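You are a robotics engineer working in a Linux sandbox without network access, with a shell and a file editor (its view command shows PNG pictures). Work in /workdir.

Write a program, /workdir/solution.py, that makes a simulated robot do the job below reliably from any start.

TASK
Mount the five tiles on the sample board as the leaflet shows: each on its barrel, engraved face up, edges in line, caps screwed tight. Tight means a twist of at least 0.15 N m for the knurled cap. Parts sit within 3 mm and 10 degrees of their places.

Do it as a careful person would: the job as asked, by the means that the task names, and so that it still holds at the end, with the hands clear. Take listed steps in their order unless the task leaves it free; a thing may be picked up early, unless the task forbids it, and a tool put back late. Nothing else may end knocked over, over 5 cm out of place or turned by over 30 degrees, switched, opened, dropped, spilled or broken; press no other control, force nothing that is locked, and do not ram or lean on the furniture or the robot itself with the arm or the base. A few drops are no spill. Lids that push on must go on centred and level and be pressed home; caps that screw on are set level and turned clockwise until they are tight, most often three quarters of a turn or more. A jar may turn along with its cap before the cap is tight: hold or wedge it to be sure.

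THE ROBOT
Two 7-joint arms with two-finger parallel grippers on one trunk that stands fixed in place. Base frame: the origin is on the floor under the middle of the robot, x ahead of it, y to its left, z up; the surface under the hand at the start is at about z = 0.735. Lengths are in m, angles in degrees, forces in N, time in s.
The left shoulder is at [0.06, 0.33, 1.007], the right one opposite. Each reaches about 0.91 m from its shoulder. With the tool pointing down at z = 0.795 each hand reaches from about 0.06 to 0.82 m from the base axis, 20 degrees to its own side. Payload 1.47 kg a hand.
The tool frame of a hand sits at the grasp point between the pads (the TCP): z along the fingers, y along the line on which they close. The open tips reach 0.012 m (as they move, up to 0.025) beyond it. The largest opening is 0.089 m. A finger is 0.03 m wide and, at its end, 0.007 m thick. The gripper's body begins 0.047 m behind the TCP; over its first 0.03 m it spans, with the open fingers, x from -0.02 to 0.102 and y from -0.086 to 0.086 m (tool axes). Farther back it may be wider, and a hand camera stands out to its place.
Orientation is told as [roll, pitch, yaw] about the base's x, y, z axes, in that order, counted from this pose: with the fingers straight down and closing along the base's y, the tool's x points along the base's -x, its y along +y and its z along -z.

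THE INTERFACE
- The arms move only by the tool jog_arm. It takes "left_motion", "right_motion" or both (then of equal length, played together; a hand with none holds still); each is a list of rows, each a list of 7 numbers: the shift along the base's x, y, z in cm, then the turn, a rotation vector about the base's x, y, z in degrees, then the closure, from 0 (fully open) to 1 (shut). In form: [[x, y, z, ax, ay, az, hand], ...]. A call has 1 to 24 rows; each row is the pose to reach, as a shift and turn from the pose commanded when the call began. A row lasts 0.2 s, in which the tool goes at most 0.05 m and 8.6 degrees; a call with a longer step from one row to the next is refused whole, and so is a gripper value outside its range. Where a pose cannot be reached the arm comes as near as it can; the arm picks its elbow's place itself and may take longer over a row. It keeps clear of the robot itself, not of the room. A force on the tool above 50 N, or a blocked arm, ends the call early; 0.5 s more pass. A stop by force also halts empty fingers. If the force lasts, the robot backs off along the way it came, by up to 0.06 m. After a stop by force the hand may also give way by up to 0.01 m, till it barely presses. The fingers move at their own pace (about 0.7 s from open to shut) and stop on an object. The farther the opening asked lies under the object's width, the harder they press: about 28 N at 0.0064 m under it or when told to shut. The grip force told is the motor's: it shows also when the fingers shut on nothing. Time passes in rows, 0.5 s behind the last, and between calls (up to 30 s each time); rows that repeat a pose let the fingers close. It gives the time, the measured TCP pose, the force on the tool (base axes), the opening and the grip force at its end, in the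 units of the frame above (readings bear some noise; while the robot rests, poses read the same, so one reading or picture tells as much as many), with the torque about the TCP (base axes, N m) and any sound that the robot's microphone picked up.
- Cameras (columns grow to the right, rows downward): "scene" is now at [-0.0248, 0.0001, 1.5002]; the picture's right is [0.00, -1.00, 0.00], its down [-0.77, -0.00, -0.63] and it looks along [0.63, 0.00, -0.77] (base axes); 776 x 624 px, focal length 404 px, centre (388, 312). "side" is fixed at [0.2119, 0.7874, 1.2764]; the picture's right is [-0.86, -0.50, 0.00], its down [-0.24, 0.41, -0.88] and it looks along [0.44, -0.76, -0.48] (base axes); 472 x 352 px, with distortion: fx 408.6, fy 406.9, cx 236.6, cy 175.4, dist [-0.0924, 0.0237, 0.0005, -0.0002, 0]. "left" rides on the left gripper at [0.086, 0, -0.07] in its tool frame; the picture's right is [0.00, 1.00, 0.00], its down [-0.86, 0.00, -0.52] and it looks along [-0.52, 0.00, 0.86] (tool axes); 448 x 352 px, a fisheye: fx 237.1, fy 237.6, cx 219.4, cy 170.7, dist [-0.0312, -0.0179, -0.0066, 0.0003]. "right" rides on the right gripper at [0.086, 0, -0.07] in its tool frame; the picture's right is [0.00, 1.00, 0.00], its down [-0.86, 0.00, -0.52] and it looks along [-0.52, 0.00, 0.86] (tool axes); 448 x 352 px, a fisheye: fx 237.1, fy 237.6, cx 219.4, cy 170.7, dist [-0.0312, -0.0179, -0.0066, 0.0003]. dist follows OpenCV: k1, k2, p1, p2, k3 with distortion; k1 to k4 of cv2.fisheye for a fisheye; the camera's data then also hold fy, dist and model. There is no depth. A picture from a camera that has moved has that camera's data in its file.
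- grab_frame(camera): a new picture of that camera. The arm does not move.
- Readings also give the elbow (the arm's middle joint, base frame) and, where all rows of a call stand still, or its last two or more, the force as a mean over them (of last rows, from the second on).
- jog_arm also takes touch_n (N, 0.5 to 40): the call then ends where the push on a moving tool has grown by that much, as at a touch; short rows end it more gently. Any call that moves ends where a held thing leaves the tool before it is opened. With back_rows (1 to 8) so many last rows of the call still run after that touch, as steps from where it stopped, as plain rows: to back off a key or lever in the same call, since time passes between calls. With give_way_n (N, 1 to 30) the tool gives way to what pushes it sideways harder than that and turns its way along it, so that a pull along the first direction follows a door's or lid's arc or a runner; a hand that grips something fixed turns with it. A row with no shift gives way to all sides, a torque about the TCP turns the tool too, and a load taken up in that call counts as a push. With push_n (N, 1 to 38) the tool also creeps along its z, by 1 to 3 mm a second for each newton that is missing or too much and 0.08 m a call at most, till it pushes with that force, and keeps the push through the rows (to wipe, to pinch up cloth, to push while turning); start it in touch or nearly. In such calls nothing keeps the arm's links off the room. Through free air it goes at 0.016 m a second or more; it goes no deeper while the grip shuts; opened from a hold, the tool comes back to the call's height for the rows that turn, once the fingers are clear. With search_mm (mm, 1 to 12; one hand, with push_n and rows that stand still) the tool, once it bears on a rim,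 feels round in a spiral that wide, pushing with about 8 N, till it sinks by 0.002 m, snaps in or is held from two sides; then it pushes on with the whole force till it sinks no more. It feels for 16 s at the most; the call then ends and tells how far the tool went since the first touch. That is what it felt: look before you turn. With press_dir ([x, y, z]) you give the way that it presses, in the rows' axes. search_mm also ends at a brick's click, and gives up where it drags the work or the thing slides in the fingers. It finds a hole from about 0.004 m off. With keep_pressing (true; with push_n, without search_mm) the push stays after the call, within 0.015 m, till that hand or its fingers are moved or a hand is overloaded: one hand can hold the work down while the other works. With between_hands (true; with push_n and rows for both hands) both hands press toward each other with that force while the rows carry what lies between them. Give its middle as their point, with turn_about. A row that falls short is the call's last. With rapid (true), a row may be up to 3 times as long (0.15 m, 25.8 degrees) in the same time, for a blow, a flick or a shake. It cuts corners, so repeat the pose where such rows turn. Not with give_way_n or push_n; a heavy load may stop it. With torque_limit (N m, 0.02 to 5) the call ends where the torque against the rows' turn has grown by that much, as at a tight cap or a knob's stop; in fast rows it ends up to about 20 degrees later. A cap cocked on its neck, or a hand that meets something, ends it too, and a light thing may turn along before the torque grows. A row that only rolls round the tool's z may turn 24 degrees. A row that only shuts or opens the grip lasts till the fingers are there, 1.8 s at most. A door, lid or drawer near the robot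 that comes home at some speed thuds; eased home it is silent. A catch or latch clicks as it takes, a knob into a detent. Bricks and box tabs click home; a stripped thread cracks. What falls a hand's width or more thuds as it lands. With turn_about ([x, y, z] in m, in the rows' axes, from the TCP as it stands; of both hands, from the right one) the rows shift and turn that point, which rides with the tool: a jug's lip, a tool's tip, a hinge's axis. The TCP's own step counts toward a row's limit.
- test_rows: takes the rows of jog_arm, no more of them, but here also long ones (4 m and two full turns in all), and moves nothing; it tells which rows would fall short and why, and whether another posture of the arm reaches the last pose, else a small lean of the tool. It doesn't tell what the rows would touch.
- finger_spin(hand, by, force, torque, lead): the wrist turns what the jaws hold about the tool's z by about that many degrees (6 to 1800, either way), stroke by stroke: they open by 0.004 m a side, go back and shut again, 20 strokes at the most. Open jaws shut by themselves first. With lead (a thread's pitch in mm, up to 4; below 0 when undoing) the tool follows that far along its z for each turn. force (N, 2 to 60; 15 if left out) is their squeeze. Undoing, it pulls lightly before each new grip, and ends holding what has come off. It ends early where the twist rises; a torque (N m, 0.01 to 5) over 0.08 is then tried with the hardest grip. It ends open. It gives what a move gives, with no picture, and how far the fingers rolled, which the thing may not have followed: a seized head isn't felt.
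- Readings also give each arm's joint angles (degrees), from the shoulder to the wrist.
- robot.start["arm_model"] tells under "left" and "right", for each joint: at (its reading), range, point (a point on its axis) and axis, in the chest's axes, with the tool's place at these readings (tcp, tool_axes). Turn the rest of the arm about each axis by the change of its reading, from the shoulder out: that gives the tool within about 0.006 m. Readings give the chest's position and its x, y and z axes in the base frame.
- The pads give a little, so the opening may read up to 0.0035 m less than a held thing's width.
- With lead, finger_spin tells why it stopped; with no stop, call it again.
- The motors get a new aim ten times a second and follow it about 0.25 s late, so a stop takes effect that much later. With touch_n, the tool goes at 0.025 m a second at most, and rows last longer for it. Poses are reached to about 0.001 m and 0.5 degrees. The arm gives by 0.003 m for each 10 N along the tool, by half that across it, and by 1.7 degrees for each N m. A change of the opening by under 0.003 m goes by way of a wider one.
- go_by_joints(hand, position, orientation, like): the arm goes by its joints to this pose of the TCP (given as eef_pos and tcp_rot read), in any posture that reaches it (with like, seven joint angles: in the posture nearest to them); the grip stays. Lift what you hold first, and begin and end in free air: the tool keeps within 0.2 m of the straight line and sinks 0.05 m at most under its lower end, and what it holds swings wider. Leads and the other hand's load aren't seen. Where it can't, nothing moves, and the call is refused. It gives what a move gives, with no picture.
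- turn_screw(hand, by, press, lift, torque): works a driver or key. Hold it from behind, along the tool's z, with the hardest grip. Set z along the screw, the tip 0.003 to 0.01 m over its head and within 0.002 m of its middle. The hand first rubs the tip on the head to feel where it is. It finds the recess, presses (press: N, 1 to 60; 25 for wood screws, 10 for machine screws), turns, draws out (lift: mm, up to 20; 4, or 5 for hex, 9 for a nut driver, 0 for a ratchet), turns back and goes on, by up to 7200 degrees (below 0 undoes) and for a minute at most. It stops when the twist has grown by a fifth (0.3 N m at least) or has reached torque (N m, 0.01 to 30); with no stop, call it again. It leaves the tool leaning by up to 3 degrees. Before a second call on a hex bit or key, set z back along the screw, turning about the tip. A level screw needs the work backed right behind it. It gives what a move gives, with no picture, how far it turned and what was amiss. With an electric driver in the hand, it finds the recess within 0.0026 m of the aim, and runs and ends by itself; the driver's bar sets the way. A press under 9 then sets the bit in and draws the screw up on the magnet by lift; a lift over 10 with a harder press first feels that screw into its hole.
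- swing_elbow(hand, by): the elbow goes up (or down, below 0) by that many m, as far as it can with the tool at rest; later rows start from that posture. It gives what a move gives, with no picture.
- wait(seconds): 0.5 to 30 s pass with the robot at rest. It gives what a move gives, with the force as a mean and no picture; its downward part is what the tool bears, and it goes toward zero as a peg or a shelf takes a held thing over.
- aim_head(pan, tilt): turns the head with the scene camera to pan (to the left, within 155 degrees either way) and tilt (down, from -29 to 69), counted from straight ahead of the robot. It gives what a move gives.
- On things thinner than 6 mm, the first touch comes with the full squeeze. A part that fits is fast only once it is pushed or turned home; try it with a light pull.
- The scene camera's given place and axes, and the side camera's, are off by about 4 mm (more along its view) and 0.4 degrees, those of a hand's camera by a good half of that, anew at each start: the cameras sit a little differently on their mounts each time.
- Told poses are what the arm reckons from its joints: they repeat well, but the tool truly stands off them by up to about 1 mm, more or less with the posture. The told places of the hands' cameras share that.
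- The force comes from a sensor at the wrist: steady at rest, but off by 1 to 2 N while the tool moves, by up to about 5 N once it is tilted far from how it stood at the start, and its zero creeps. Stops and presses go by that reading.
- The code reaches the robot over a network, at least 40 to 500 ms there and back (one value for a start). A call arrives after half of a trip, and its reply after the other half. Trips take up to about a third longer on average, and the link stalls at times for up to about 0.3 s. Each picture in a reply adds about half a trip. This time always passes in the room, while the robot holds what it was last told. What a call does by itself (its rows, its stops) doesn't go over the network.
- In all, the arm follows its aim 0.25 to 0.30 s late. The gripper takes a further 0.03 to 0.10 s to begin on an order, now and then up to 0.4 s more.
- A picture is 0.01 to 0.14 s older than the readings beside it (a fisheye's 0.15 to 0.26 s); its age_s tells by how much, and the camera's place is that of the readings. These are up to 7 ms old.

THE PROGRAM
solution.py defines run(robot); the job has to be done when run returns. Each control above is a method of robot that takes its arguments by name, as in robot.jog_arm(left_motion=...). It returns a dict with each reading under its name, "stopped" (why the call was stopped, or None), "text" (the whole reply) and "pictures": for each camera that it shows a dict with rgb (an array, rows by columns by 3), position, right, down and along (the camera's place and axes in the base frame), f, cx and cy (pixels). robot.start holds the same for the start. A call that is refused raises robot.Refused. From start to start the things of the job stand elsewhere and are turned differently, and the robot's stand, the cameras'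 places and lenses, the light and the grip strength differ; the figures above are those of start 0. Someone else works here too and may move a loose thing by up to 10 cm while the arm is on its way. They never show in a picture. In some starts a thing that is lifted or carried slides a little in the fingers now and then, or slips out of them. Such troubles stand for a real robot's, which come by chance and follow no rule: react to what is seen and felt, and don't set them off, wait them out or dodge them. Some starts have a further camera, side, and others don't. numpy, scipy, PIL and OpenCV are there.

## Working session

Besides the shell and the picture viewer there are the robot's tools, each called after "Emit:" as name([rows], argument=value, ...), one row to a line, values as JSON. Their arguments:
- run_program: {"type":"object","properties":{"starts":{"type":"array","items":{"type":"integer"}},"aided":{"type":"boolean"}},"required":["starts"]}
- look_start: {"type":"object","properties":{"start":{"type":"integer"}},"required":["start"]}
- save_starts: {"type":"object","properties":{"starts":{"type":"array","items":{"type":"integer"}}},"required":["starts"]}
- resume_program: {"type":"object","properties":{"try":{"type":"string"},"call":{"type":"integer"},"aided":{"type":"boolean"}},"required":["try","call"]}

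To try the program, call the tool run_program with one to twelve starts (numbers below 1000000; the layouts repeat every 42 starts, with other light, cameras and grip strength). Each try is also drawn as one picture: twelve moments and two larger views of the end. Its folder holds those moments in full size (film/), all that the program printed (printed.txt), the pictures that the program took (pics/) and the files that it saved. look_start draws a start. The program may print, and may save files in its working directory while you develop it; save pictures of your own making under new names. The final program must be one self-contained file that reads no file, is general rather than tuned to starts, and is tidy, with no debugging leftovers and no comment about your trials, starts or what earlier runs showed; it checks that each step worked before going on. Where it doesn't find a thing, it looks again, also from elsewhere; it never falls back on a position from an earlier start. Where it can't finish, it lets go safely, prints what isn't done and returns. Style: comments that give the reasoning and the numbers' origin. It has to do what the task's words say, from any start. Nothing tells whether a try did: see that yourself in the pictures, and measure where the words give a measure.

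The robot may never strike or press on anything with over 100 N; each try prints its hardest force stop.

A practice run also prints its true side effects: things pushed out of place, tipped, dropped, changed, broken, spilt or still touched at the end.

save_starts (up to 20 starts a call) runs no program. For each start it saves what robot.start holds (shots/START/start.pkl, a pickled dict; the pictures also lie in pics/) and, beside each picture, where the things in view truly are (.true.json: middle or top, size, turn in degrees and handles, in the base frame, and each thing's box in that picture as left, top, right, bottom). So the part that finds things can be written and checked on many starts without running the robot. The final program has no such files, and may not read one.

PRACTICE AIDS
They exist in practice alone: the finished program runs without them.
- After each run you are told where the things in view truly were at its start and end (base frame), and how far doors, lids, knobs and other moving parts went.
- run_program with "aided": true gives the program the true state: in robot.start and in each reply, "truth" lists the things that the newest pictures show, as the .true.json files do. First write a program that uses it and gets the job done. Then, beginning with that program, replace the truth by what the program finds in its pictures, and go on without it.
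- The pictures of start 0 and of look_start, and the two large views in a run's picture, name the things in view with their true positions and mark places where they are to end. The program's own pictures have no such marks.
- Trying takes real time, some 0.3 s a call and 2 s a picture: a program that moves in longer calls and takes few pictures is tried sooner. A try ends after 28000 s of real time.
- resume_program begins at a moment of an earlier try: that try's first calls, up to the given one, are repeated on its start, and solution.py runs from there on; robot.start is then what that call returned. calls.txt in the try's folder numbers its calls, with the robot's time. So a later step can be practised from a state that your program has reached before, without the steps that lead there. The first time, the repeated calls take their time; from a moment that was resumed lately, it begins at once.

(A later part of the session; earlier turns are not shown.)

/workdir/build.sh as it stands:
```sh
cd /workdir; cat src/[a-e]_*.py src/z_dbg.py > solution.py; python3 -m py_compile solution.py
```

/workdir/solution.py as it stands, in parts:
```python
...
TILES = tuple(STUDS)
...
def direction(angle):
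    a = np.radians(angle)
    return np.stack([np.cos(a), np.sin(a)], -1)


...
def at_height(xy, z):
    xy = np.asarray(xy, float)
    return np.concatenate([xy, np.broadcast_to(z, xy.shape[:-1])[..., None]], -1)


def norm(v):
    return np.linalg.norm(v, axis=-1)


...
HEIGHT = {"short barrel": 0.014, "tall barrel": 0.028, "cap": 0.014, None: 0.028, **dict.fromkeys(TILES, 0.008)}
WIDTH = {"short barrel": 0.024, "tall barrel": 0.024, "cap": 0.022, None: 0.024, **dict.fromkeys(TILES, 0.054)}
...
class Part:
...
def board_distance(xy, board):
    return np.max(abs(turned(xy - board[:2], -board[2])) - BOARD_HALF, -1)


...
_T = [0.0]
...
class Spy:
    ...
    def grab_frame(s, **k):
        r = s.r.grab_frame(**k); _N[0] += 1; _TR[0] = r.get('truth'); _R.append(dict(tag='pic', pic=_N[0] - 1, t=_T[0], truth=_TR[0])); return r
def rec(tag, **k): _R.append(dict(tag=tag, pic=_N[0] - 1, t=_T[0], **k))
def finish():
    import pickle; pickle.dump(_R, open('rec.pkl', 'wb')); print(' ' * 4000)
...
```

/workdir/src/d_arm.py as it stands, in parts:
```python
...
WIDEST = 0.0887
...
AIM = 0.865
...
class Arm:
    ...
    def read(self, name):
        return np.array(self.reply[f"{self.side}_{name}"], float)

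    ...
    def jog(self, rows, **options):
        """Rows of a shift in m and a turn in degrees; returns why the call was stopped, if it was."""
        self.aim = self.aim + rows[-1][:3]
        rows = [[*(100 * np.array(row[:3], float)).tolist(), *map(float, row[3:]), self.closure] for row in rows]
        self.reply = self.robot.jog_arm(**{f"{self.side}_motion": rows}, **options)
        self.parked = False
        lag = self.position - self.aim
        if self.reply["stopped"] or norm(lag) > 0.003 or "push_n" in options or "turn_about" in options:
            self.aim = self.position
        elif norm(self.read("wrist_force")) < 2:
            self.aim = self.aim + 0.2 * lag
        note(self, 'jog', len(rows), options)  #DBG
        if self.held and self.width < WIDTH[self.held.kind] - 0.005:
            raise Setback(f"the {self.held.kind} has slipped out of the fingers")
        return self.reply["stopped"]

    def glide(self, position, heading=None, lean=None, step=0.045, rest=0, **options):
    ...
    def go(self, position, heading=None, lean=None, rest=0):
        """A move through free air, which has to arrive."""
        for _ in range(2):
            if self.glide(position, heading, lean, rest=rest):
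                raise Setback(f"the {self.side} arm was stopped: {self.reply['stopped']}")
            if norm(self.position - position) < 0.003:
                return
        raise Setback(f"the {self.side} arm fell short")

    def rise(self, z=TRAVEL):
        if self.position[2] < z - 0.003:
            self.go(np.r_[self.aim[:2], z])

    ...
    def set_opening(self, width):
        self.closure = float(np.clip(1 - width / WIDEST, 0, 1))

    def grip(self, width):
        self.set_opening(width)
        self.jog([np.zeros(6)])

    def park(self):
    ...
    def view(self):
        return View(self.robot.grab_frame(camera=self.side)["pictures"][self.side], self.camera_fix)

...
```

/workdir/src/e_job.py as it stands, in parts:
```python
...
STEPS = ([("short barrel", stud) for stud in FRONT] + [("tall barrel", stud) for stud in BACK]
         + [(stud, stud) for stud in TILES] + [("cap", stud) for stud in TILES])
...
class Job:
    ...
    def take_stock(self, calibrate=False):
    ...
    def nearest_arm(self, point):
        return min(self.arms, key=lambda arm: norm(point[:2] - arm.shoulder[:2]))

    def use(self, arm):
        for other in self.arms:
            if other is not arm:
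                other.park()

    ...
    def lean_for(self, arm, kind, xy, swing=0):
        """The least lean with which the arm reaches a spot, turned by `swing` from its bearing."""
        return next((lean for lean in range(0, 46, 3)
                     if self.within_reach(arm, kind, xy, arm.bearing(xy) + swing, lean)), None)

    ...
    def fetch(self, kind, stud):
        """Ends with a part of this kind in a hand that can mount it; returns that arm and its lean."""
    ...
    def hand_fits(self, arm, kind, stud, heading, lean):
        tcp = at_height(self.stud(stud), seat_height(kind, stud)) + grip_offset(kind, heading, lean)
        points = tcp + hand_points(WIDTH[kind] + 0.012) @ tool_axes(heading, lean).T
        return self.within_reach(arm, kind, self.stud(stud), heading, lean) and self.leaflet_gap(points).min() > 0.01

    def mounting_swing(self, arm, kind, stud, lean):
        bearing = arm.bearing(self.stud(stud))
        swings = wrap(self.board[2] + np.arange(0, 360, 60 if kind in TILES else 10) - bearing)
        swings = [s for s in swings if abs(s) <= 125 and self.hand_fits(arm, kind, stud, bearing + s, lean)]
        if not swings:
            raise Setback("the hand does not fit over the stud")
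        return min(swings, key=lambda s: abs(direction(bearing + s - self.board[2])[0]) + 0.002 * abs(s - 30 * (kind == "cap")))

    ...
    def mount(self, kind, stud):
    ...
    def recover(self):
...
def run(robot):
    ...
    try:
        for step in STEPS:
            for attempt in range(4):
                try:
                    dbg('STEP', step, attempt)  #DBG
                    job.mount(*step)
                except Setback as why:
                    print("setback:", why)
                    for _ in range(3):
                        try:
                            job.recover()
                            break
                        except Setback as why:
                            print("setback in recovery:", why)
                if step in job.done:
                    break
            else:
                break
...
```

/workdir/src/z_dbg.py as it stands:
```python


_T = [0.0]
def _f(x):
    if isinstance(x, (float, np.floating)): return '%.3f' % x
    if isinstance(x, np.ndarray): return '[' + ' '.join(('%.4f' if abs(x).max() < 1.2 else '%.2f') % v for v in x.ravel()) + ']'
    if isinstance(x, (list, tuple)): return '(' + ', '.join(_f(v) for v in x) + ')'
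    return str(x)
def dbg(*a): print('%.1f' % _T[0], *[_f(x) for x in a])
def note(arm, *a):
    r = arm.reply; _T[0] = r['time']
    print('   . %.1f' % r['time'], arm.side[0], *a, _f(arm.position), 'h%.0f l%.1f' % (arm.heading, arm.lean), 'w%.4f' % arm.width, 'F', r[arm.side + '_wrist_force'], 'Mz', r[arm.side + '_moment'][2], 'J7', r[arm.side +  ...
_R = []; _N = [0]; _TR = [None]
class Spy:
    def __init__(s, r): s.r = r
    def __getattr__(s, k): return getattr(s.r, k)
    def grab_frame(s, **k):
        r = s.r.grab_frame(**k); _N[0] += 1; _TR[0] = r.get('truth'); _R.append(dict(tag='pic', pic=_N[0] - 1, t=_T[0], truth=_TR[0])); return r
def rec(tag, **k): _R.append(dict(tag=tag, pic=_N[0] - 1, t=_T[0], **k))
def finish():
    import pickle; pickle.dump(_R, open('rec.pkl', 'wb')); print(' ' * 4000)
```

```bash
cd /workdir; python3 - <<'E'
s=open('src/d_arm.py').read()
s=s.replace('''        if self.reply["stopped"] or norm(lag) > 0.003 or "push_n" in options or "turn_about" in options:
            self.aim = self.position
        elif norm(self.read("wrist_force")) < 2:''','''        if self.reply["stopped"] or "out of reach" in self.reply["text"] or {"push_n", "turn_about"} & set(options):
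            self.aim = self.position
        elif norm(self.read("wrist_force")) < 2 and norm(lag) < 0.002:''')
s=s.replace('''        for _ in range(2):
            if self.glide(position, heading, lean, rest=rest):''','''        for _ in range(3):
            if self.glide(position, heading, lean, rest=rest):''')
s=s.replace("if norm(self.position - position) < 0.003:","if norm(self.position - position) < 0.0025:")
open('src/d_arm.py','w').write(s)
s=open('src/e_job.py').read()
s=s.replace('''        swings = [s for s in swings if abs(s) <= 125 and self.hand_fits(arm, kind, stud, bearing + s, lean)]
''','''        swings = [s for s in swings if all(abs(s - turn) <= 125 and self.hand_fits(arm, kind, stud, bearing + s - turn, lean)
                                           for turn in ((0, 30, 60) if kind == "cap" else (0,)))]
''')
open('src/e_job.py','w').write(s)
E
sh build.sh; cat > dev/dropexp.py <<'E'

def note(arm,*a): _T[0]=arm.reply['time']
def run(robot):
    robot=Spy(robot); job=Job(robot)
    rng=np.random.default_rng(int(abs(robot.start['left_eef_pos'][0])*1e4+robot.start['pictures']['scene']['rgb'][::50,::50].sum()))
    job.take_stock(True); dropped=[]
    for kind,stud in STEPS[:13]:
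        try:
            support=kind not in TILES+('cap',) or any(s==stud and (k in TILES if kind=='cap' else True) for k,s in job.done)
            if support and kind!='cap' and rng.random()<(0.65 if kind not in TILES else 0.4):
                job.mount(kind,stud); continue
            arm,lean=job.fetch(kind,stud)
            bearing=arm.bearing(job.stud(stud)); heading=bearing+job.mounting_swing(arm,kind,stud,lean)
            goal=at_height(job.stud(stud)-0.03*direction(heading)*rng.random(),AIM-0.03*rng.random())
            start=arm.aim; t=min(rng.random()*1.3,1); part=arm.held; arm.held=None
            n=int(max(norm(goal-start)/0.045,3))+1
            if t<1:
                k=int(t*n); rows=[[*(100*(goal-start)*(i+1)/n).tolist(),0,0,0,1.0 if i<k else 1-(WIDTH[kind]+0.02)/WIDEST] for i in range(n)]
                arm.reply=robot.jog_arm(**{arm.side+'_motion':rows}); arm.aim=arm.position
            else:
                arm.go(goal,heading,lean); arm.grip(WIDTH[kind]+0.02)
            arm.set_opening(0); arm.rise(0.88); robot.wait(seconds=3)
            robot.grab_frame(camera='scene')
            known=[p.xy for p in job.parts]+[job.stud(s) for k,s in job.done if k==kind]+dropped
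            name={'cap':'knurled cap'}.get(kind,kind+' tile' if kind in TILES else kind)
            c=[x for x in _TR[0] if x['name']==name and (kind in TILES or all(norm(np.array(x['centre'][:2])-k)>0.012 for k in known))]
            where=start+(goal-start)*t
            c=min(c,key=lambda x:norm(np.array(x['centre'][:2])-where[:2]),default=None)
            print('DROPPED',kind,'t %.2f'%t,'at',np.round(where,3),'onboard %.3f'%board_distance(where[:2],job.board),'->',c and (c['centre'],c['tilt'],c['foot_top_z'],'dist %.3f'%norm(np.array(c['centre'][:2])-where[:2]),'board %.3f'%board_distance(np.array(c['centre'][:2]),job.board)))
            if not c or c['centre'][2]<0.73: continue
            xy=np.array(c['centre'][:2]); dropped.append(xy); job.parts.append(Part('stray',xy)); job.parts[-1].sure=True
            arm=job.nearest_arm(xy); job.use(arm); arm.rise(); arm.set_opening(0); b=arm.bearing(xy)
            for swing,z,back in ((70,0.87,0.0),(0,0.86,0.05),(-70,0.85,0.05)):
                spot=xy-back*direction(b+swing); l=job.lean_for(arm,'cap',spot,swing)
                if l is None: continue
                arm.go(at_height(spot,z),b+swing,l,rest=1); arm.view()
                rec('stray',kind=kind,truth=c,fix=arm.camera_fix,board=job.board,done=list(job.done),tcp=arm.position,axes=arm.axes,width=arm.width,n=len(dropped))
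        except Setback as why:
            print('setback',why)
            try: job.recover()
            except Setback as why: print('setback2',why)
    for arm in job.arms: arm.park()
    robot.grab_frame(camera='scene'); rec('final',board=job.board,done=list(job.done))
    finish()
HEIGHT['stray']=0.03; WIDTH['stray']=0.03
E
cat dev/dropexp.py >> solution.py; python3 -m py_compile solution.py
```

```text
(no output)
```

Emit:
run_program(starts=[126,128,129,131,132,133,137,138,140,141,142,143], aided=true)

```text
start 126: the program ran to its end; ended at 515 s after 343 calls; force stops 0; side effects: none; picture: runs/019_start126/film.png
truly, at the start (base frame, m): grey sample board middle [0.66, 0.08, 0.763], turned -90.0 degrees; short barrel middle [0.481, 0.322, 0.742], turned 103.0 degrees; white tile middle [0.698, 0.388, 0.739], turned 55.0 degrees; tall barrel middle [0.549, -0.056, 0.749], turned 36.0 degrees; red tile middle [0.79, 0.264, 0.739], turned 65.0 degrees; short barrel middle [0.867, -0.179, 0.742], turned -146.0 degrees; beige tile middle [0.619, -0.414, 0.739], turned 4.0 degrees; tall barrel middle [0.513, -0.215, 0.749], turned 22.0 degrees; teal tile middle [0.514, 0.188, 0.739], turned 82.0 degrees; short barrel middle [0.792, -0.2, 0.742], turned 135.0 degrees; black tile middle [0.712, -0.15, 0.739], turned -143.0 degrees; knurled cap middle [0.579, 0.295, 0.742], turned -139.0 degrees; knurled cap middle [0.543, 0.352, 0.742], turned -57.0 degrees; knurled cap middle [0.472, -0.29, 0.742], turned 14.0 degrees; knurled cap middle [0.511, 0.007, 0.742], turned 154.0 degrees; knurled cap middle [0.68, -0.348, 0.742], turned 178.0 degrees
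truly, at the end (base frame, m): grey sample board middle [0.66, 0.08, 0.763], turned -90.0 degrees; short barrel middle [0.617, 0.21, 0.756], turned 48.0 degrees; white tile middle [0.655, 0.271, 0.747], turned 59.0 degrees; tall barrel middle [0.687, 0.142, 0.763], turned 74.0 degrees; red tile middle [0.687, 0.142, 0.781], turned 30.0 degrees; short barrel middle [0.651, -0.043, 0.756], turned -157.0 degrees; beige tile middle [0.651, 0.081, 0.767], turned 29.0 degrees; tall barrel middle [0.593, -0.127, 0.747], turned 113.0 degrees; teal tile middle [0.556, 0.144, 0.739], turned 80.0 degrees; short barrel middle [0.651, 0.08, 0.756], turned -166.0 degrees; black tile middle [0.708, -0.147, 0.739], turned -146.0 degrees; knurled cap middle [0.639, 0.214, 0.76], turned -125.0 degrees; knurled cap middle [0.543, 0.352, 0.742], turned -57.0 degrees; knurled cap middle [0.62, -0.102, 0.746], turned -37.0 degrees; knurled cap middle [0.558, -0.073, 0.742], turned -180.0 degrees; knurled cap middle [0.68, -0.348, 0.742], turned 178.0 degrees

start 128: the program ran to its end; ended at 414 s after 283 calls; force stops 0; side effects: none; picture: runs/019_start128/film.png
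truly, at the start (base frame, m): grey sample board middle [0.647, 0.161, 0.763], turned -85.0 degrees; short barrel middle [0.459, 0.63, 0.742], turned 156.0 degrees; white tile middle [0.478, 0.119, 0.739], turned -9.0 degrees; tall barrel middle [0.68, 0.551, 0.749], turned -18.0 degrees; red tile middle [0.467, 0.281, 0.739], turned -119.0 degrees; short barrel middle [0.413, 0.018, 0.742], turned 65.0 degrees; beige tile middle [0.54, -0.122, 0.739], turned 118.0 degrees; tall barrel middle [0.463, -0.332, 0.749], turned 175.0 degrees; teal tile middle [0.485, 0.402, 0.739], turned -134.0 degrees; short barrel middle [0.511, 0.015, 0.742], turned -179.0 degrees; black tile middle [0.666, -0.237, 0.739], turned 55.0 degrees; knurled cap middle [0.373, 0.217, 0.742], turned -57.0 degrees; knurled cap middle [0.47, 0.484, 0.742], turned -97.0 degrees; knurled cap middle [0.393, 0.115, 0.742], turned 73.0 degrees; knurled cap middle [0.452, -0.225, 0.742], turned -156.0 degrees; knurled cap middle [0.491, -0.389, 0.742], turned 76.0 degrees
truly, at the end (base frame, m): grey sample board middle [0.647, 0.161, 0.763], turned -85.0 degrees; short barrel middle [0.459, 0.63, 0.742], turned 156.0 degrees; white tile middle [0.492, 0.147, 0.739], turned 6.0 degrees; tall barrel middle [0.672, 0.413, 0.749], turned -28.0 degrees; red tile middle [0.626, 0.223, 0.753], turned -45.0 degrees; short barrel middle [0.648, 0.036, 0.756], turned 129.0 degrees; beige tile middle [0.638, 0.16, 0.767], turned 157.0 degrees; tall barrel middle [0.679, 0.101, 0.763], turned -109.0 degrees; teal tile middle [0.679, 0.101, 0.781], turned -146.0 degrees; short barrel middle [0.638, 0.159, 0.756], turned -139.0 degrees; black tile middle [0.62, 0.018, 0.761], turned 99.0 degrees; knurled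 cap middle [0.373, 0.217, 0.742], turned -57.0 degrees; knurled cap middle [0.521, 0.249, 0.742], turned 115.0 degrees; knurled cap middle [0.497, 0.135, 0.75], turned 71.0 degrees; knurled cap middle [0.493, -0.173, 0.742], turned -172.0 degrees; knurled cap middle [0.491, -0.389, 0.742], turned 76.0 degrees

start 129: the program ran to its end; ended at 466 s after 282 calls; force stops 0; side effects: none; picture: runs/019_start129/film.png
truly, at the start (base frame, m): grey sample board middle [0.507, 0.095, 0.763], turned -86.0 degrees; short barrel middle [0.473, 0.364, 0.742], turned -70.0 degrees; white tile middle [0.438, 0.537, 0.739], turned 5.0 degrees; tall barrel middle [0.486, 0.458, 0.749], turned 137.0 degrees; red tile middle [0.66, 0.413, 0.739], turned 122.0 degrees; short barrel middle [0.367, -0.146, 0.742], turned 85.0 degrees; beige tile middle [0.526, -0.401, 0.739], turned -140.0 degrees; tall barrel middle [0.387, 0.019, 0.749], turned 80.0 degrees; teal tile middle [0.351, 0.122, 0.739], turned -81.0 degrees; short barrel middle [0.32, -0.154, 0.742], turned 164.0 degrees; black tile middle [0.538, -0.234, 0.739], turned 173.0 degrees; knurled cap middle [0.351, 0.194, 0.742], turned 178.0 degrees; knurled cap middle [0.479, 0.317, 0.742], turned 163.0 degrees; knurled cap middle [0.456, -0.323, 0.742], turned -95.0 degrees; knurled cap middle [0.407, -0.339, 0.742], turned 16.0 degrees; knurled cap middle [0.504, -0.17, 0.742], turned 21.0 degrees
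truly, at the end (base frame, m): grey sample board middle [0.505, 0.096, 0.763], turned -86.0 degrees; short barrel middle [0.469, 0.252, 0.756], turned -59.0 degrees; white tile middle [0.45, 0.232, 0.762], turned 10.0 degrees; tall barrel middle [0.563, 0.291, 0.749], turned 12.0 degrees; red tile middle [0.602, 0.307, 0.739], turned 77.0 degrees; short barrel middle [0.496, 0.095, 0.756], turned 110.0 degrees; beige tile middle [0.497, 0.095, 0.767], turned -88.0 degrees; tall barrel middle [0.4, 0.059, 0.747], turned 94.0 degrees; teal tile middle [0.408, 0.096, 0.749], turned -72.0 degrees; short barrel middle [0.506, -0.029, 0.756], turned -130.0 degrees; black tile middle [0.496, -0.073, 0.753], turned 177.0 degrees; knurled cap middle [0.473, 0.1, 0.778], turned -177.0 degrees; knurled cap middle [0.473, 0.295, 0.746], turned -146.0 degrees; knurled cap middle [0.456, -0.323, 0.742], turned -95.0 degrees; knurled cap middle [0.407, -0.339, 0.742], turned 16.0 degrees; knurled cap middle [0.459, -0.033, 0.756], turned 97.0 degrees

start 131: the program ran to its end; ended at 512 s after 320 calls; force stops 0; side effects: none; picture: runs/019_start131/film.png
truly, at the start (base frame, m): grey sample board middle [0.589, 0.154, 0.763], turned -85.0 degrees; short barrel middle [0.552, 0.374, 0.742], turned 17.0 degrees; white tile middle [0.734, 0.173, 0.739], turned 95.0 degrees; tall barrel middle [0.47, 0.459, 0.749], turned 23.0 degrees; red tile middle [0.779, 0.428, 0.739], turned 134.0 degrees; short barrel middle [0.447, 0.059, 0.742], turned 66.0 degrees; beige tile middle [0.524, -0.288, 0.739], turned -104.0 degrees; tall barrel middle [0.71, -0.04, 0.749], turned 37.0 degrees; teal tile middle [0.621, 0.463, 0.739], turned 101.0 degrees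; short barrel middle [0.601, -0.205, 0.742], turned -129.0 degrees; black tile middle [0.48, -0.095, 0.739], turned 39.0 degrees; knurled cap middle [0.621, 0.621, 0.742], turned 63.0 degrees; knurled cap middle [0.717, 0.249, 0.742], turned 13.0 degrees; knurled cap middle [0.783, 0.11, 0.742], turned -178.0 degrees; knurled cap middle [0.758, -0.17, 0.742], turned 90.0 degrees; knurled cap middle [0.698, -0.163, 0.742], turned 123.0 degrees
truly, at the end (base frame, m): grey sample board middle [0.589, 0.154, 0.763], turned -85.0 degrees; short barrel middle [0.535, 0.278, 0.756], turned 147.0 degrees; white tile middle [0.603, 0.269, 0.753], turned 97.0 degrees; tall barrel middle [0.509, 0.381, 0.747], turned 32.0 degrees; red tile middle [0.684, 0.335, 0.739], turned 123.0 degrees; short barrel middle [0.448, 0.061, 0.742], turned 79.0 degrees; beige tile middle [0.559, 0.118, 0.753], turned -110.0 degrees; tall barrel middle [0.628, 0.064, 0.763], turned 45.0 degrees; teal tile middle [0.578, 0.084, 0.759], turned 146.0 degrees; short barrel middle [0.576, 0.027, 0.756], turned -126.0 degrees; black tile middle [0.554, -0.012, 0.753], turned 46.0 degrees; knurled cap middle [0.579, 0.195, 0.756], turned 69.0 degrees; knurled cap middle [0.712, 0.248, 0.742], turned -4.0 degrees; knurled cap middle [0.783, 0.11, 0.742], turned -178.0 degrees; knurled cap middle [0.758, -0.17, 0.742], turned 90.0 degrees; knurled cap middle [0.648, -0.079, 0.742], turned 108.0 degrees

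start 132: the program ran to its end; ended at 592 s after 318 calls; force stops 0; side effects: hex cap on the floor; picture: runs/019_start132/film.png
truly, at the start (base frame, m): grey sample board middle [0.55, 0.151, 0.763], turned -95.0 degrees; short barrel middle [0.77, 0.165, 0.742], turned -86.0 degrees; white tile middle [0.818, 0.448, 0.739], turned -177.0 degrees; tall barrel middle [0.505, 0.593, 0.749], turned 73.0 degrees; red tile middle [0.612, 0.405, 0.739], turned 72.0 degrees; short barrel middle [0.645, -0.228, 0.742], turned 120.0 degrees; beige tile middle [0.742, -0.289, 0.739], turned -51.0 degrees; tall barrel middle [0.48, -0.129, 0.749], turned 15.0 degrees; teal tile middle [0.444, 0.429, 0.739], turned 148.0 degrees; short barrel middle [0.557, -0.161, 0.742], turned -114.0 degrees; black tile middle [0.804, -0.095, 0.739], turned -13.0 degrees; knurled cap middle [0.706, 0.289, 0.742], turned -14.0 degrees; knurled cap middle [0.736, 0.534, 0.742], turned -175.0 degrees; knurled cap middle [0.664, 0.066, 0.742], turned -43.0 degrees; knurled cap middle [0.567, -0.089, 0.742], turned 170.0 degrees; knurled cap middle [0.609, -0.1, 0.742], turned -83.0 degrees
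truly, at the end (base frame, m): grey sample board middle [0.55, 0.151, 0.763], turned -95.0 degrees; short barrel middle [0.551, 0.276, 0.756], turned -68.0 degrees; white tile middle [0.551, 0.276, 0.767], turned 145.0 degrees; tall barrel middle [0.572, 0.087, 0.763], turned 37.0 degrees; red tile middle [0.582, 0.211, 0.781], turned 25.0 degrees; short barrel middle [0.531, 0.028, 0.756], turned 104.0 degrees; beige tile middle [0.674, -0.153, 0.739], turned -53.0 degrees; tall barrel middle [0.582, 0.21, 0.763], turned 58.0 degrees; teal tile middle [0.528, 0.182, 0.753], turned 145.0 degrees; short barrel middle [0.536, 0.135, 0.756], turned -136.0 degrees; black tile middle [0.507, -0.008, 0.753], turned -31.0 degrees; knurled cap middle [0.437, 0.345, 0.742], turned 84.0 degrees; knurled cap middle [0.736, 0.534, 0.742], turned -175.0 degrees; knurled cap middle [0.559, 0.134, 0.756], turned -23.0 degrees; knurled cap middle [0.648, -0.386, 0.007], turned 132.0 degrees; knurled cap middle [0.609, -0.1, 0.742], turned -83.0 degrees

start 133: the program ran to its end; ended at 489 s after 307 calls; force stops 0; side effects: none; picture: runs/019_start133/film.png
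truly, at the start (base frame, m): grey sample board middle [0.546, 0.108, 0.763], turned -90.0 degrees; short barrel middle [0.725, 0.273, 0.742], turned 144.0 degrees; white tile middle [0.506, 0.436, 0.739], turned -166.0 degrees; tall barrel middle [0.772, 0.429, 0.749], turned -1.0 degrees; red tile middle [0.597, 0.438, 0.739], turned -76.0 degrees; short barrel middle [0.489, -0.375, 0.742], turned -87.0 degrees; beige tile middle [0.692, 0.006, 0.739], turned 125.0 degrees; tall barrel middle [0.681, -0.251, 0.749], turned 112.0 degrees; teal tile middle [0.686, 0.486, 0.739], turned -165.0 degrees; short barrel middle [0.519, -0.266, 0.742], turned 134.0 degrees; black tile middle [0.517, -0.196, 0.739], turned 88.0 degrees; knurled cap middle [0.438, 0.337, 0.742], turned -161.0 degrees; knurled cap middle [0.421, 0.107, 0.742], turned -176.0 degrees; knurled cap middle [0.373, -0.364, 0.742], turned 6.0 degrees; knurled cap middle [0.61, -0.379, 0.742], turned 70.0 degrees; knurled cap middle [0.367, -0.103, 0.742], turned -179.0 degrees
truly, at the end (base frame, m): grey sample board middle [0.546, 0.108, 0.763], turned -90.0 degrees; short barrel middle [0.537, 0.232, 0.756], turned -151.0 degrees; white tile middle [0.537, 0.232, 0.767], turned 151.0 degrees; tall barrel middle [0.574, 0.046, 0.763], turned -16.0 degrees; red tile middle [0.591, 0.389, 0.739], turned -78.0 degrees; short barrel middle [0.556, -0.428, 0.742], turned -86.0 degrees; beige tile middle [0.682, 0.011, 0.739], turned 125.0 degrees; tall barrel middle [0.573, 0.17, 0.763], turned 167.0 degrees; teal tile middle [0.561, 0.085, 0.761], turned -174.0 degrees; short barrel middle [0.537, 0.108, 0.756], turned 127.0 degrees; black tile middle [0.527, -0.085, 0.747], turned 86.0 degrees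; knurled cap middle [0.498, 0.257, 0.756], turned -179.0 degrees; knurled cap middle [0.399, 0.201, 0.746], turned 130.0 degrees; knurled cap middle [0.373, -0.364, 0.742], turned 6.0 degrees; knurled cap middle [0.61, -0.379, 0.742], turned 70.0 degrees; knurled cap middle [0.421, -0.069, 0.746], turned 116.0 degrees

start 137: the program crashed; ended at 329 s after 182 calls; force stops 0; side effects: none; picture: runs/019_start137/film.png
truly, at the start (base frame, m): grey sample board middle [0.541, 0.135, 0.763], turned -86.0 degrees; short barrel middle [0.529, 0.356, 0.742], turned 6.0 degrees; white tile middle [0.558, 0.469, 0.739], turned 75.0 degrees; tall barrel middle [0.811, 0.397, 0.749], turned -92.0 degrees; red tile middle [0.415, 0.431, 0.739], turned 17.0 degrees; short barrel middle [0.617, -0.156, 0.742], turned -89.0 degrees; beige tile middle [0.686, -0.077, 0.739], turned -18.0 degrees; tall barrel middle [0.377, -0.014, 0.749], turned -100.0 degrees; teal tile middle [0.461, 0.575, 0.739], turned -27.0 degrees; short barrel middle [0.465, -0.194, 0.742], turned -104.0 degrees; black tile middle [0.477, -0.123, 0.739], turned -109.0 degrees; knurled cap middle [0.368, 0.303, 0.742], turned 140.0 degrees; knurled cap middle [0.591, 0.58, 0.742], turned -33.0 degrees; knurled cap middle [0.4, 0.206, 0.742], turned -135.0 degrees; knurled cap middle [0.456, -0.381, 0.742], turned -120.0 degrees; knurled cap middle [0.389, 0.037, 0.742], turned -86.0 degrees
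truly, at the end (base frame, m): grey sample board middle [0.54, 0.135, 0.763], turned -85.0 degrees; short barrel middle [0.521, 0.258, 0.756], turned 9.0 degrees; white tile middle [0.532, 0.335, 0.739], turned 79.0 degrees; tall barrel middle [0.648, 0.26, 0.749], turned -109.0 degrees; red tile middle [0.415, 0.431, 0.739], turned 17.0 degrees; short barrel middle [0.542, 0.01, 0.756], turned -100.0 degrees; beige tile middle [0.684, -0.078, 0.739], turned -17.0 degrees; tall barrel middle [0.444, 0.056, 0.747], turned 10.0 degrees; teal tile middle [0.461, 0.575, 0.739], turned -27.0 degrees; short barrel middle [0.504, 0.13, 0.756], turned -32.0 degrees; black tile middle [0.477, -0.123, 0.739], turned -109.0 degrees; knurled cap middle [0.368, 0.303, 0.742], turned 140.0 degrees; knurled cap middle [0.591, 0.58, 0.742], turned -33.0 degrees; knurled cap middle [0.4, 0.206, 0.742], turned -135.0 degrees; knurled cap middle [0.456, -0.381, 0.742], turned -120.0 degrees; knurled cap middle [0.385, 0.038, 0.742], turned -82.0 degrees
50 -0.5513] score 0.608 agree 0.667 48 grown -0.108 w 0.024
232.9 held tall barrel offset [-7.30 -0.00 28.71] shift [-1.0946 -0.3938] score 0.688 agree 0.854 48 grown -0.208 w 0.024
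243.2 look tall barrel [0.7050 0.3950] -> (tall barrel, [0.7475 0.1797]) ()
243.2 pick left tall barrel gap 0.044 swing 0.000 lean 0
249.5 held tall barrel offset [0.24 -0.00 27.20] shift [-1.46 -0.30] score 0.718 agree 0.875 48 grown -0.085 w 0.024
251.4 held tall barrel offset [0.24 -0.00 27.20] shift [-1.87 -0.81] score 0.644 agree 0.938 48 grown 0.042 w 0.024
DROPPED tall barrel t 0.50 at [0.629 0.235 0.849] onboard 0.029 -> ([0.648, 0.26, 0.749], 0, [0.735, 0.763], 'dist 0.031', 'board 0.050')
274.7 look white [0.5580 0.4700] -> (white, [-1.21 -2.25]) ((teal, [0.4582 0.5750]), (cap, [0.5898 0.5781]))
274.7 pick left white gap 0.052 swing -0.222 lean 0
281.4 held white offset [0.28 0.00 23.40] shift [-0.4932 -0.5421] score 0.708 agree 0.952 84 grown 0.118 w 0.054
283.2 held white offset [0.28 0.00 23.40] shift [-0.4613 -0.0518] score 0.674 agree 0.917 84 grown 0.203 w 0.054
DROPPED white t 0.73 at [0.527 0.317 0.847] onboard 0.013 -> ([0.532, 0.335, 0.739], 0, [0.735, 0.743], 'dist 0.019', 'board 0.031')
315.8 look beige [0.6900 -0.0760] -> (beige, [-3.89 -2.32]) ()
315.8 pick right beige gap 0.012 swing 80.358 lean 0
323.4 held beige offset [-0.14 -0.00 24.00] shift [-1.1503 0.0332] score 0.806 agree 0.964 84 grown 0.134 w 0.054
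setback the beige has slipped out of the fingers
327.9 DROP beige [0.6867 -0.0780] ((beige tile, (0.684, -0.078, 0.739), 0))
Traceback (most recent call last):
  File "solution.py", line 1046, in run
    arm,lean=job.fetch(kind,stud)
             ~~~~~~~~~^^^^^^^^^^^
  File "solution.py", line 806, in fetch
    gaps = {arm: self.best_grip(arm, part, [lean])[0] for arm in takers}
                 ~~~~~~~~~~~~~~^^^^^^^^^^^^^^^^^^^
  File "solution.py", line 698, in best_grip
    gap = self.clearance(tcp + hand @ tool_axes(heading, lean).T, part)
  File "solution.py", line 671, in clearance
    solids += [(board_distance(xy, self.board), BOARD_TOP), (self.survey.at(self.survey.to_clutter, xy), TABLE + 0.03)]
                                                             ^^^^^^^^^^^^^^
AttributeError: 'NoneType' object has no attribute 'at'

start 138: the program ran to its end; ended at 413 s after 285 calls; force stops 0; side effects: none; picture: runs/019_start138/film.png
truly, at the start (base frame, m): grey sample board middle [0.467, 0.081, 0.763], turned -163.0 degrees; short barrel middle [0.641, 0.53, 0.742], turned 156.0 degrees; white tile middle [0.459, 0.501, 0.739], turned -150.0 degrees; tall barrel middle [0.456, 0.382, 0.749], turned 93.0 degrees; red tile middle [0.572, 0.488, 0.739], turned -167.0 degrees; short barrel middle [0.556, -0.228, 0.742], turned -168.0 degrees; beige tile middle [0.535, -0.376, 0.739], turned -74.0 degrees; tall barrel middle [0.424, -0.116, 0.749], turned -21.0 degrees; teal tile middle [0.426, 0.26, 0.739], turned 149.0 degrees; short barrel middle [0.64, -0.179, 0.742], turned -160.0 degrees; black tile middle [0.523, -0.119, 0.739], turned -1.0 degrees; knurled cap middle [0.658, 0.253, 0.742], turned 102.0 degrees;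 knurled cap middle [0.353, 0.333, 0.742], turned 117.0 degrees; knurled cap middle [0.319, -0.196, 0.742], turned -90.0 degrees; knurled cap middle [0.341, -0.089, 0.742], turned -65.0 degrees; knurled cap middle [0.607, -0.083, 0.742], turned 17.0 degrees
truly, at the end (base frame, m): grey sample board middle [0.467, 0.081, 0.763], turned -163.0 degrees; short barrel middle [0.339, 0.078, 0.756], turned 49.0 degrees; white tile middle [0.568, 0.164, 0.753], turned 142.0 degrees; tall barrel middle [0.416, 0.037, 0.763], turned 12.0 degrees; red tile middle [0.532, 0.142, 0.758], turned -168.0 degrees; short barrel middle [0.465, 0.09, 0.756], turned -62.0 degrees; beige tile middle [0.465, 0.089, 0.767], turned 17.0 degrees; tall barrel middle [0.535, 0.073, 0.763], turned -44.0 degrees; teal tile middle [0.415, 0.2, 0.739], turned 141.0 degrees; short barrel middle [0.584, 0.126, 0.756], turned -67.0 degrees; black tile middle [0.402, -0.024, 0.748], turned -8.0 degrees; knurled cap middle [0.654, 0.251, 0.742], turned 101.0 degrees; knurled cap middle [0.353, 0.333, 0.742], turned 117.0 degrees; knurled cap middle [0.45, -0.224, 0.746], turned -57.0 degrees; knurled cap middle [0.399, -0.088, 0.742], turned 111.0 degrees; knurled cap middle [0.607, -0.083, 0.742], turned 17.0 degrees

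start 140: the program crashed; ended at 160 s after 113 calls; force stops 0; side effects: none; picture: runs/019_start140/film.png
truly, at the start (base frame, m): grey sample board middle [0.601, -0.003, 0.763], turned -95.0 degrees; short barrel middle [0.468, 0.31, 0.742], turned -82.0 degrees; white tile middle [0.608, 0.243, 0.739], turned 166.0 degrees; tall barrel middle [0.43, 0.107, 0.749], turned 102.0 degrees; red tile middle [0.559, 0.373, 0.739], turned -29.0 degrees; short barrel middle [0.484, -0.28, 0.742], turned 89.0 degrees; beige tile middle [0.773, -0.294, 0.739], turned -167.0 degrees; tall barrel middle [0.49, 0.011, 0.749], turned 96.0 degrees; teal tile middle [0.577, 0.518, 0.739], turned -93.0 degrees; short barrel middle [0.461, -0.368, 0.742], turned -4.0 degrees; black tile middle [0.645, -0.312, 0.739], turned -59.0 degrees; knurled cap middle [0.48, 0.423, 0.742], turned 151.0 degrees; knurled cap middle [0.696, 0.261, 0.742], turned 24.0 degrees; knurled cap middle [0.529, -0.453, 0.742], turned -62.0 degrees; knurled cap middle [0.546, -0.294, 0.742], turned 127.0 degrees; knurled cap middle [0.458, -0.086, 0.742], turned 34.0 degrees
truly, at the end (base frame, m): grey sample board middle [0.601, -0.003, 0.763], turned -95.0 degrees; short barrel middle [0.586, 0.123, 0.756], turned -73.0 degrees; white tile middle [0.608, 0.243, 0.739], turned 166.0 degrees; tall barrel middle [0.633, 0.057, 0.763], turned 47.0 degrees; red tile middle [0.559, 0.373, 0.739], turned -29.0 degrees; short barrel middle [0.592, -0.002, 0.756], turned 77.0 degrees; beige tile middle [0.773, -0.294, 0.739], turned -167.0 degrees; tall barrel middle [0.49, 0.011, 0.749], turned 96.0 degrees; teal tile middle [0.577, 0.518, 0.739], turned -93.0 degrees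; short barrel middle [0.535, -0.199, 0.742], turned -2.0 degrees; black tile middle [0.645, -0.312, 0.739], turned -59.0 degrees; knurled cap middle [0.48, 0.423, 0.742], turned 151.0 degrees; knurled cap middle [0.696, 0.261, 0.742], turned 24.0 degrees; knurled cap middle [0.529, -0.453, 0.742], turned -62.0 degrees; knurled cap middle [0.546, -0.294, 0.742], turned 127.0 degrees; knurled cap middle [0.458, -0.086, 0.742], turned 34.0 degrees
.3680] -> (short barrel, [0.2715 0.2599]) ((cap, [0.5474 -0.2941]), (cap, [0.5304 -0.4538]))
109.4 pick right short barrel gap 0.060 swing 0.000 lean 0
114.2 held short barrel offset [-0.16 -0.00 26.60] shift [-1.52 -0.71] score 0.576 agree 0.958 48 grown -0.183 w 0.024
115.2 held short barrel offset [-0.16 -0.00 26.60] shift [-1.63 -0.69] score 0.468 agree 0.896 48 grown -0.239 w 0.024
DROPPED short barrel t 0.82 at [ 0.545 -0.168  0.841] onboard -0.002 -> ([0.535, -0.199, 0.742], 0, [0.735, 0.749], 'dist 0.033', 'board 0.030')
134.2 look tall barrel [0.4896 0.0104] -> (short barrel, [-5.84 -5.71]) ((tall barrel, [0.4313 0.1068]))
136.1 look tall barrel [0.4299 0.1059] -> (tall barrel, [1.96 0.46]) ((tall barrel, [0.4917 0.0096]))
136.1 pick right tall barrel gap 0.059 swing 0.000 lean 0
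141.0 held tall barrel offset [0.15 -0.00 26.60] shift [-1.93 -0.94] score 0.532 agree 0.917 48 grown -0.149 w 0.023
142.2 held tall barrel offset [0.15 -0.00 26.60] shift [-2.06 -0.99] score 0.489 agree 0.792 48 grown -0.143 w 0.023
144.6 held tall barrel offset [0.15 -0.00 26.60] shift [-1.1843 -0.8801] score 0.395 agree 0.812 48 grown -0.236 w 0.023
144.6 track [-1.23 0.42 -0.31] raised 0.168 114 0.965 [0.2618 0.2250]
146.9 hover error [0.1774 -0.2218 -0.7982]
148.9 INSERT tall barrel red 0 sink 5.798 err [0.1774 -0.0218] [0.2000 0.1000 0.4000]
151.5 SEAT tall barrel red -0.198
154.8 track [0.9381 -0.1980 0.1740] raised 0.069 121 0.967 [0.2465 0.2243]
158.3 look cap [0.5304 -0.4538] -> (cap, [0.2738 0.6766]) ()
setback no tall barrel is to be seen
Traceback (most recent call last):
  File "solution.py", line 1046, in run
    arm,lean=job.fetch(kind,stud)
             ~~~~~~~~~^^^^^^^^^^^
  File "solution.py", line 806, in fetch
    gaps = {arm: self.best_grip(arm, part, [lean])[0] for arm in takers}
                 ~~~~~~~~~~~~~~^^^^^^^^^^^^^^^^^^^
  File "solution.py", line 698, in best_grip
    gap = self.clearance(tcp + hand @ tool_axes(heading, lean).T, part)
  File "solution.py", line 671, in clearance
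    solids += [(board_distance(xy, self.board), BOARD_TOP), (self.survey.at(self.survey.to_clutter, xy), TABLE + 0.03)]
                                                             ^^^^^^^^^^^^^^
AttributeError: 'NoneType' object has no attribute 'at'

start 141: the program crashed; ended at 233 s after 176 calls; force stops 0; side effects: hex tile is still touched; picture: runs/019_start141/film.png
truly, at the start (base frame, m): grey sample board middle [0.679, 0.111, 0.763], turned -92.0 degrees; short barrel middle [0.614, 0.335, 0.742], turned -108.0 degrees; white tile middle [0.544, 0.206, 0.739], turned 33.0 degrees; tall barrel middle [0.62, 0.503, 0.749], turned -55.0 degrees; red tile middle [0.878, 0.337, 0.739], turned -57.0 degrees; short barrel middle [0.548, -0.128, 0.742], turned 97.0 degrees; beige tile middle [0.631, -0.436, 0.739], turned 47.0 degrees; tall barrel middle [0.539, 0.082, 0.749], turned -65.0 degrees; teal tile middle [0.484, 0.391, 0.739], turned 106.0 degrees; short barrel middle [0.657, -0.293, 0.742], turned -138.0 degrees; black tile middle [0.764, -0.311, 0.739], turned -76.0 degrees; knurled cap middle [0.665, 0.597, 0.742], turned -44.0 degrees; knurled cap middle [0.466, 0.295, 0.742], turned 73.0 degrees; knurled cap middle [0.595, -0.342, 0.742], turned 96.0 degrees; knurled cap middle [0.541, -0.211, 0.742], turned 8.0 degrees; knurled cap middle [0.599, -0.251, 0.742], turned -117.0 degrees
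truly, at the end (base frame, m): grey sample board middle [0.679, 0.111, 0.763], turned -92.0 degrees; short barrel middle [0.675, 0.236, 0.756], turned -110.0 degrees; white tile middle [0.525, 0.216, 0.813], turned 47.0 degrees; tall barrel middle [0.657, 0.255, 0.763], turned -72.0 degrees; red tile middle [0.878, 0.337, 0.739], turned -57.0 degrees; short barrel middle [0.665, -0.012, 0.756], turned 132.0 degrees; beige tile middle [0.631, -0.436, 0.739], turned 47.0 degrees; tall barrel middle [0.691, 0.177, 0.763], turned -78.0 degrees; teal tile middle [0.484, 0.391, 0.739], turned 106.0 degrees; short barrel middle [0.657, -0.293, 0.742], turned -138.0 degrees; black tile middle [0.764, -0.311, 0.739], turned -76.0 degrees; knurled cap middle [0.665, 0.597, 0.742], turned -44.0 degrees; knurled cap middle [0.466, 0.295, 0.742], turned 73.0 degrees; knurled cap middle [0.595, -0.342, 0.742], turned 96.0 degrees; knurled cap middle [0.541, -0.211, 0.742], turned 8.0 degrees; knurled cap middle [0.599, -0.251, 0.742], turned -117.0 degrees
 0.5968]))
128.7 look tall barrel [0.6200 0.5038] -> (tall barrel, [-0.2857 -0.5870]) ((cap, [0.6647 0.5962]))
128.7 pick left tall barrel gap 0.054 swing 0.000 lean 0
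133.8 held tall barrel offset [-0.05 -0.00 26.70] shift [-0.7842 0.2107] score 0.662 agree 0.979 48 grown -0.069 w 0.023
135.0 held tall barrel offset [-0.05 -0.00 26.70] shift [-0.0312 0.1352] score 0.646 agree 0.958 48 grown -0.011 w 0.023
DROPPED tall barrel t 0.61 at [0.659 0.228 0.84 ] onboard -0.043 -> ([0.657, 0.256, 0.763], 0, [0.749, 0.777], 'dist 0.028', 'board -0.026')
155.4 look white [0.5460 0.2080] -> (white, [-2.10 -1.97]) ((cap, [0.4655 0.2962]))
155.4 pick left white gap 0.019 swing -13.194 lean 0
161.3 held white offset [-0.37 -0.00 23.40] shift [-0.8840 -0.2945] score 0.700 agree 1.000 84 grown 0.338 w 0.054
162.5 held white offset [-0.37 -0.00 23.40] shift [-1.83 -0.08] score 0.535 agree 0.774 84 grown -0.050 w 0.054
164.1 held white offset [-0.37 -0.00 23.40] shift [4.27 -0.36] score 0.509 agree 0.810 84 grown -0.107 w 0.054
164.1 track [-0.8128 -0.4339 0.1270] raised -0.017 95 1.000 [0.2250 0.2427]
168.2 hover error [-0.5283 -0.1645 0.0014]
170.4 INSERT white white 0 sink 0.898 err [0.4717 0.0355] [-0.1000 0.1000 0.7000]
187.6 SEARCH sink 1.098 err [0.2717 1.1355] relative [-0.3841 1.1026]
setback the left arm fell short
setback2 the left arm fell short
setback the left arm fell short
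setback2 the left arm fell short
setback the left arm fell short
setback2 the left arm fell short
setback the left arm fell short
setback2 the left arm fell short
setback the left arm fell short
setback2 the left arm fell short
setback the left arm fell short
setback2 the left arm fell short
setback the left arm fell short
setback2 the left arm fell short
setback the left arm fell short
setback2 the left arm fell short
Traceback (most recent call last):
  File "solution.py", line 1076, in run
    for arm in job.arms: arm.park()
                         ~~~~~~~~^^
  File "solution.py", line 522, in park
    self.rise()
    ~~~~~~~~~^^
  File "solution.py", line 505, in rise
    self.go(np.r_[self.aim[:2], z])
    ~~~~~~~^^^^^^^^^^^^^^^^^^^^^^^^
  File "solution.py", line 501, in go
    raise Setback(f"the {self.side} arm fell short")
<run_path>.Setback: the left arm fell short

start 142: the program crashed; ended at 263 s after 174 calls; force stops 0; side effects: none; picture: runs/019_start142/film.png
truly, at the start (base frame, m): grey sample board middle [0.592, 0.186, 0.763], turned 91.0 degrees; short barrel middle [0.394, 0.309, 0.742], turned -126.0 degrees; white tile middle [0.66, 0.503, 0.739], turned -58.0 degrees; tall barrel middle [0.508, 0.44, 0.749], turned -2.0 degrees; red tile middle [0.404, 0.377, 0.739], turned -89.0 degrees; short barrel middle [0.522, -0.355, 0.742], turned -41.0 degrees; beige tile middle [0.452, -0.152, 0.739], turned -19.0 degrees; tall barrel middle [0.562, -0.029, 0.749], turned 13.0 degrees; teal tile middle [0.436, 0.487, 0.739], turned 174.0 degrees; short barrel middle [0.444, -0.251, 0.742], turned 40.0 degrees; black tile middle [0.608, -0.333, 0.739], turned 160.0 degrees; knurled cap middle [0.393, 0.178,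 0.742], turned -88.0 degrees; knurled cap middle [0.501, 0.629, 0.742], turned -176.0 degrees; knurled cap middle [0.467, -0.021, 0.742], turned 65.0 degrees; knurled cap middle [0.646, -0.187, 0.742], turned 159.0 degrees; knurled cap middle [0.482, 0.106, 0.742], turned -75.0 degrees
truly, at the end (base frame, m): grey sample board middle [0.592, 0.187, 0.763], turned 91.0 degrees; short barrel middle [0.603, 0.063, 0.756], turned -122.0 degrees; white tile middle [0.639, 0.404, 0.739], turned -58.0 degrees; tall barrel middle [0.564, 0.248, 0.763], turned -14.0 degrees; red tile middle [0.404, 0.377, 0.739], turned -89.0 degrees; short barrel middle [0.599, 0.311, 0.756], turned 27.0 degrees; beige tile middle [0.452, -0.152, 0.739], turned -19.0 degrees; tall barrel middle [0.558, 0.073, 0.763], turned -5.0 degrees; teal tile middle [0.436, 0.487, 0.739], turned 174.0 degrees; short barrel middle [0.447, -0.24, 0.742], turned 50.0 degrees; black tile middle [0.608, -0.333, 0.739], turned 160.0 degrees; knurled cap middle [0.393, 0.178, 0.742], turned -88.0 degrees; knurled cap middle [0.501, 0.629, 0.742], turned -176.0 degrees; knurled cap middle [0.467, -0.021, 0.742], turned 65.0 degrees; knurled cap middle [0.646, -0.187, 0.742], turned 159.0 degrees; knurled cap middle [0.482, 0.106, 0.742], turned -75.0 degrees
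p 0.022 swing 0.000 lean 0
216.7 held tall barrel offset [0.02 0.00 26.40] shift [-0.6063 -0.0270] score 0.684 agree 0.958 48 grown -0.064 w 0.023
217.9 held tall barrel offset [0.02 0.00 26.40] shift [-0.4068 0.1217] score 0.632 agree 0.917 48 grown 0.008 w 0.023
220.0 held tall barrel offset [0.02 0.00 26.40] shift [-0.1288 0.0873] score 0.616 agree 0.833 48 grown -0.199 w 0.023
220.0 track [0.4568 0.7588 0.3005] raised -0.657 118 0.992 [0.2520 0.2954]
222.6 hover error [0.1647 -0.1503 -0.0997]
224.6 INSERT tall barrel teal 0 sink 5.700 err [-0.1353 -0.3503] [0.4000 -0.7000 -0.2000]
227.5 SEAT tall barrel teal 0.101
230.8 track [-0.1947 -0.7195 -0.2828] raised -0.239 117 1.000 [0.2327 0.2665]
233.5 look white [0.6640 0.5060] -> (white, [-4.03 -4.14]) ()
233.5 pick left white gap 0.038 swing 46.114 lean 0
239.8 held white offset [0.31 0.00 24.40] shift [-0.4236 -0.4191] score 0.668 agree 0.833 84 grown -0.062 w 0.054
241.1 held white offset [0.31 0.00 24.40] shift [-2.49 -0.34] score 0.466 agree 0.655 84 grown 0.055 w 0.054
DROPPED white t 0.30 at [0.635 0.374 0.841] onboard 0.017 -> ([0.639, 0.404, 0.739], 0, [0.735, 0.743], 'dist 0.030', 'board 0.047')
261.4 look beige [0.4540 -0.1520] -> (white, [-3.47 0.59]) ((short barrel, [0.4441 -0.2390]))
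setback no beige is to be seen
Traceback (most recent call last):
  File "solution.py", line 1046, in run
    arm,lean=job.fetch(kind,stud)
             ~~~~~~~~~^^^^^^^^^^^
  File "solution.py", line 817, in fetch
    used = self.pick(arm, part, [lean] if direct else range(0, 46, 3))
  File "solution.py", line 743, in pick
    expected, part = part, self.inspect(arm, part, leans)
                           ~~~~~~~~~~~~^^^^^^^^^^^^^^^^^^
  File "solution.py", line 730, in inspect
    gap, heading, lean = self.best_grip(arm, part, leans)
                         ~~~~~~~~~~~~~~^^^^^^^^^^^^^^^^^^
  File "solution.py", line 698, in best_grip
    gap = self.clearance(tcp + hand @ tool_axes(heading, lean).T, part)
  File "solution.py", line 671, in clearance
    solids += [(board_distance(xy, self.board), BOARD_TOP), (self.survey.at(self.survey.to_clutter, xy), TABLE + 0.03)]
                                                             ^^^^^^^^^^^^^^
AttributeError: 'NoneType' object has no attribute 'at'

start 143: the program ran to its end; ended at 493 s after 301 calls; force stops 0; side effects: none; picture: runs/019_start143/film.png
truly, at the start (base frame, m): grey sample board middle [0.504, 0.251, 0.763], turned 90.0 degrees; short barrel middle [0.648, 0.291, 0.742], turned 91.0 degrees; white tile middle [0.505, 0.482, 0.739], turned -139.0 degrees; tall barrel middle [0.603, 0.412, 0.749], turned 70.0 degrees; red tile middle [0.816, 0.434, 0.739], turned -75.0 degrees; short barrel middle [0.559, -0.157, 0.742], turned 110.0 degrees; beige tile middle [0.648, -0.144, 0.739], turned -51.0 degrees; tall barrel middle [0.709, 0.211, 0.749], turned -62.0 degrees; teal tile middle [0.484, 0.652, 0.739], turned -110.0 degrees; short barrel middle [0.503,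 -0.06, 0.742], turned 95.0 degrees; black tile middle [0.668, 0.001, 0.739], turned 154.0 degrees; knurled cap middle [0.637, 0.467, 0.742], turned 70.0 degrees; knurled cap middle [0.5, 0.572, 0.742], turned -140.0 degrees; knurled cap middle [0.579, -0.057, 0.742], turned 60.0 degrees; knurled cap middle [0.645, 0.093, 0.742], turned 179.0 degrees; knurled cap middle [0.476, -0.272, 0.742], turned 69.0 degrees
truly, at the end (base frame, m): grey sample board middle [0.504, 0.251, 0.763], turned 90.0 degrees; short barrel middle [0.513, 0.252, 0.756], turned 95.0 degrees; white tile middle [0.55, 0.555, 0.739], turned -145.0 degrees; tall barrel middle [0.477, 0.314, 0.763], turned 62.0 degrees; red tile middle [0.624, 0.295, 0.739], turned -52.0 degrees; short barrel middle [0.512, 0.376, 0.756], turned 154.0 degrees; beige tile middle [0.519, 0.176, 0.753], turned -3.0 degrees; tall barrel middle [0.477, 0.189, 0.763], turned -92.0 degrees; teal tile middle [0.474, 0.54, 0.739], turned -108.0 degrees; short barrel middle [0.781, -0.355, 0.747], turned 130.0 degrees; black tile middle [0.511, 0.375, 0.767], turned -90.0 degrees; knurled cap middle [0.696, 0.195, 0.742], turned -89.0 degrees; knurled cap middle [0.5, 0.573, 0.742], turned -140.0 degrees; knurled cap middle [0.45, 0.388, 0.756], turned 155.0 degrees; knurled cap middle [0.695, 0.015, 0.746], turned 160.0 degrees; knurled cap middle [0.476, -0.272, 0.742], turned 69.0 degrees
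```

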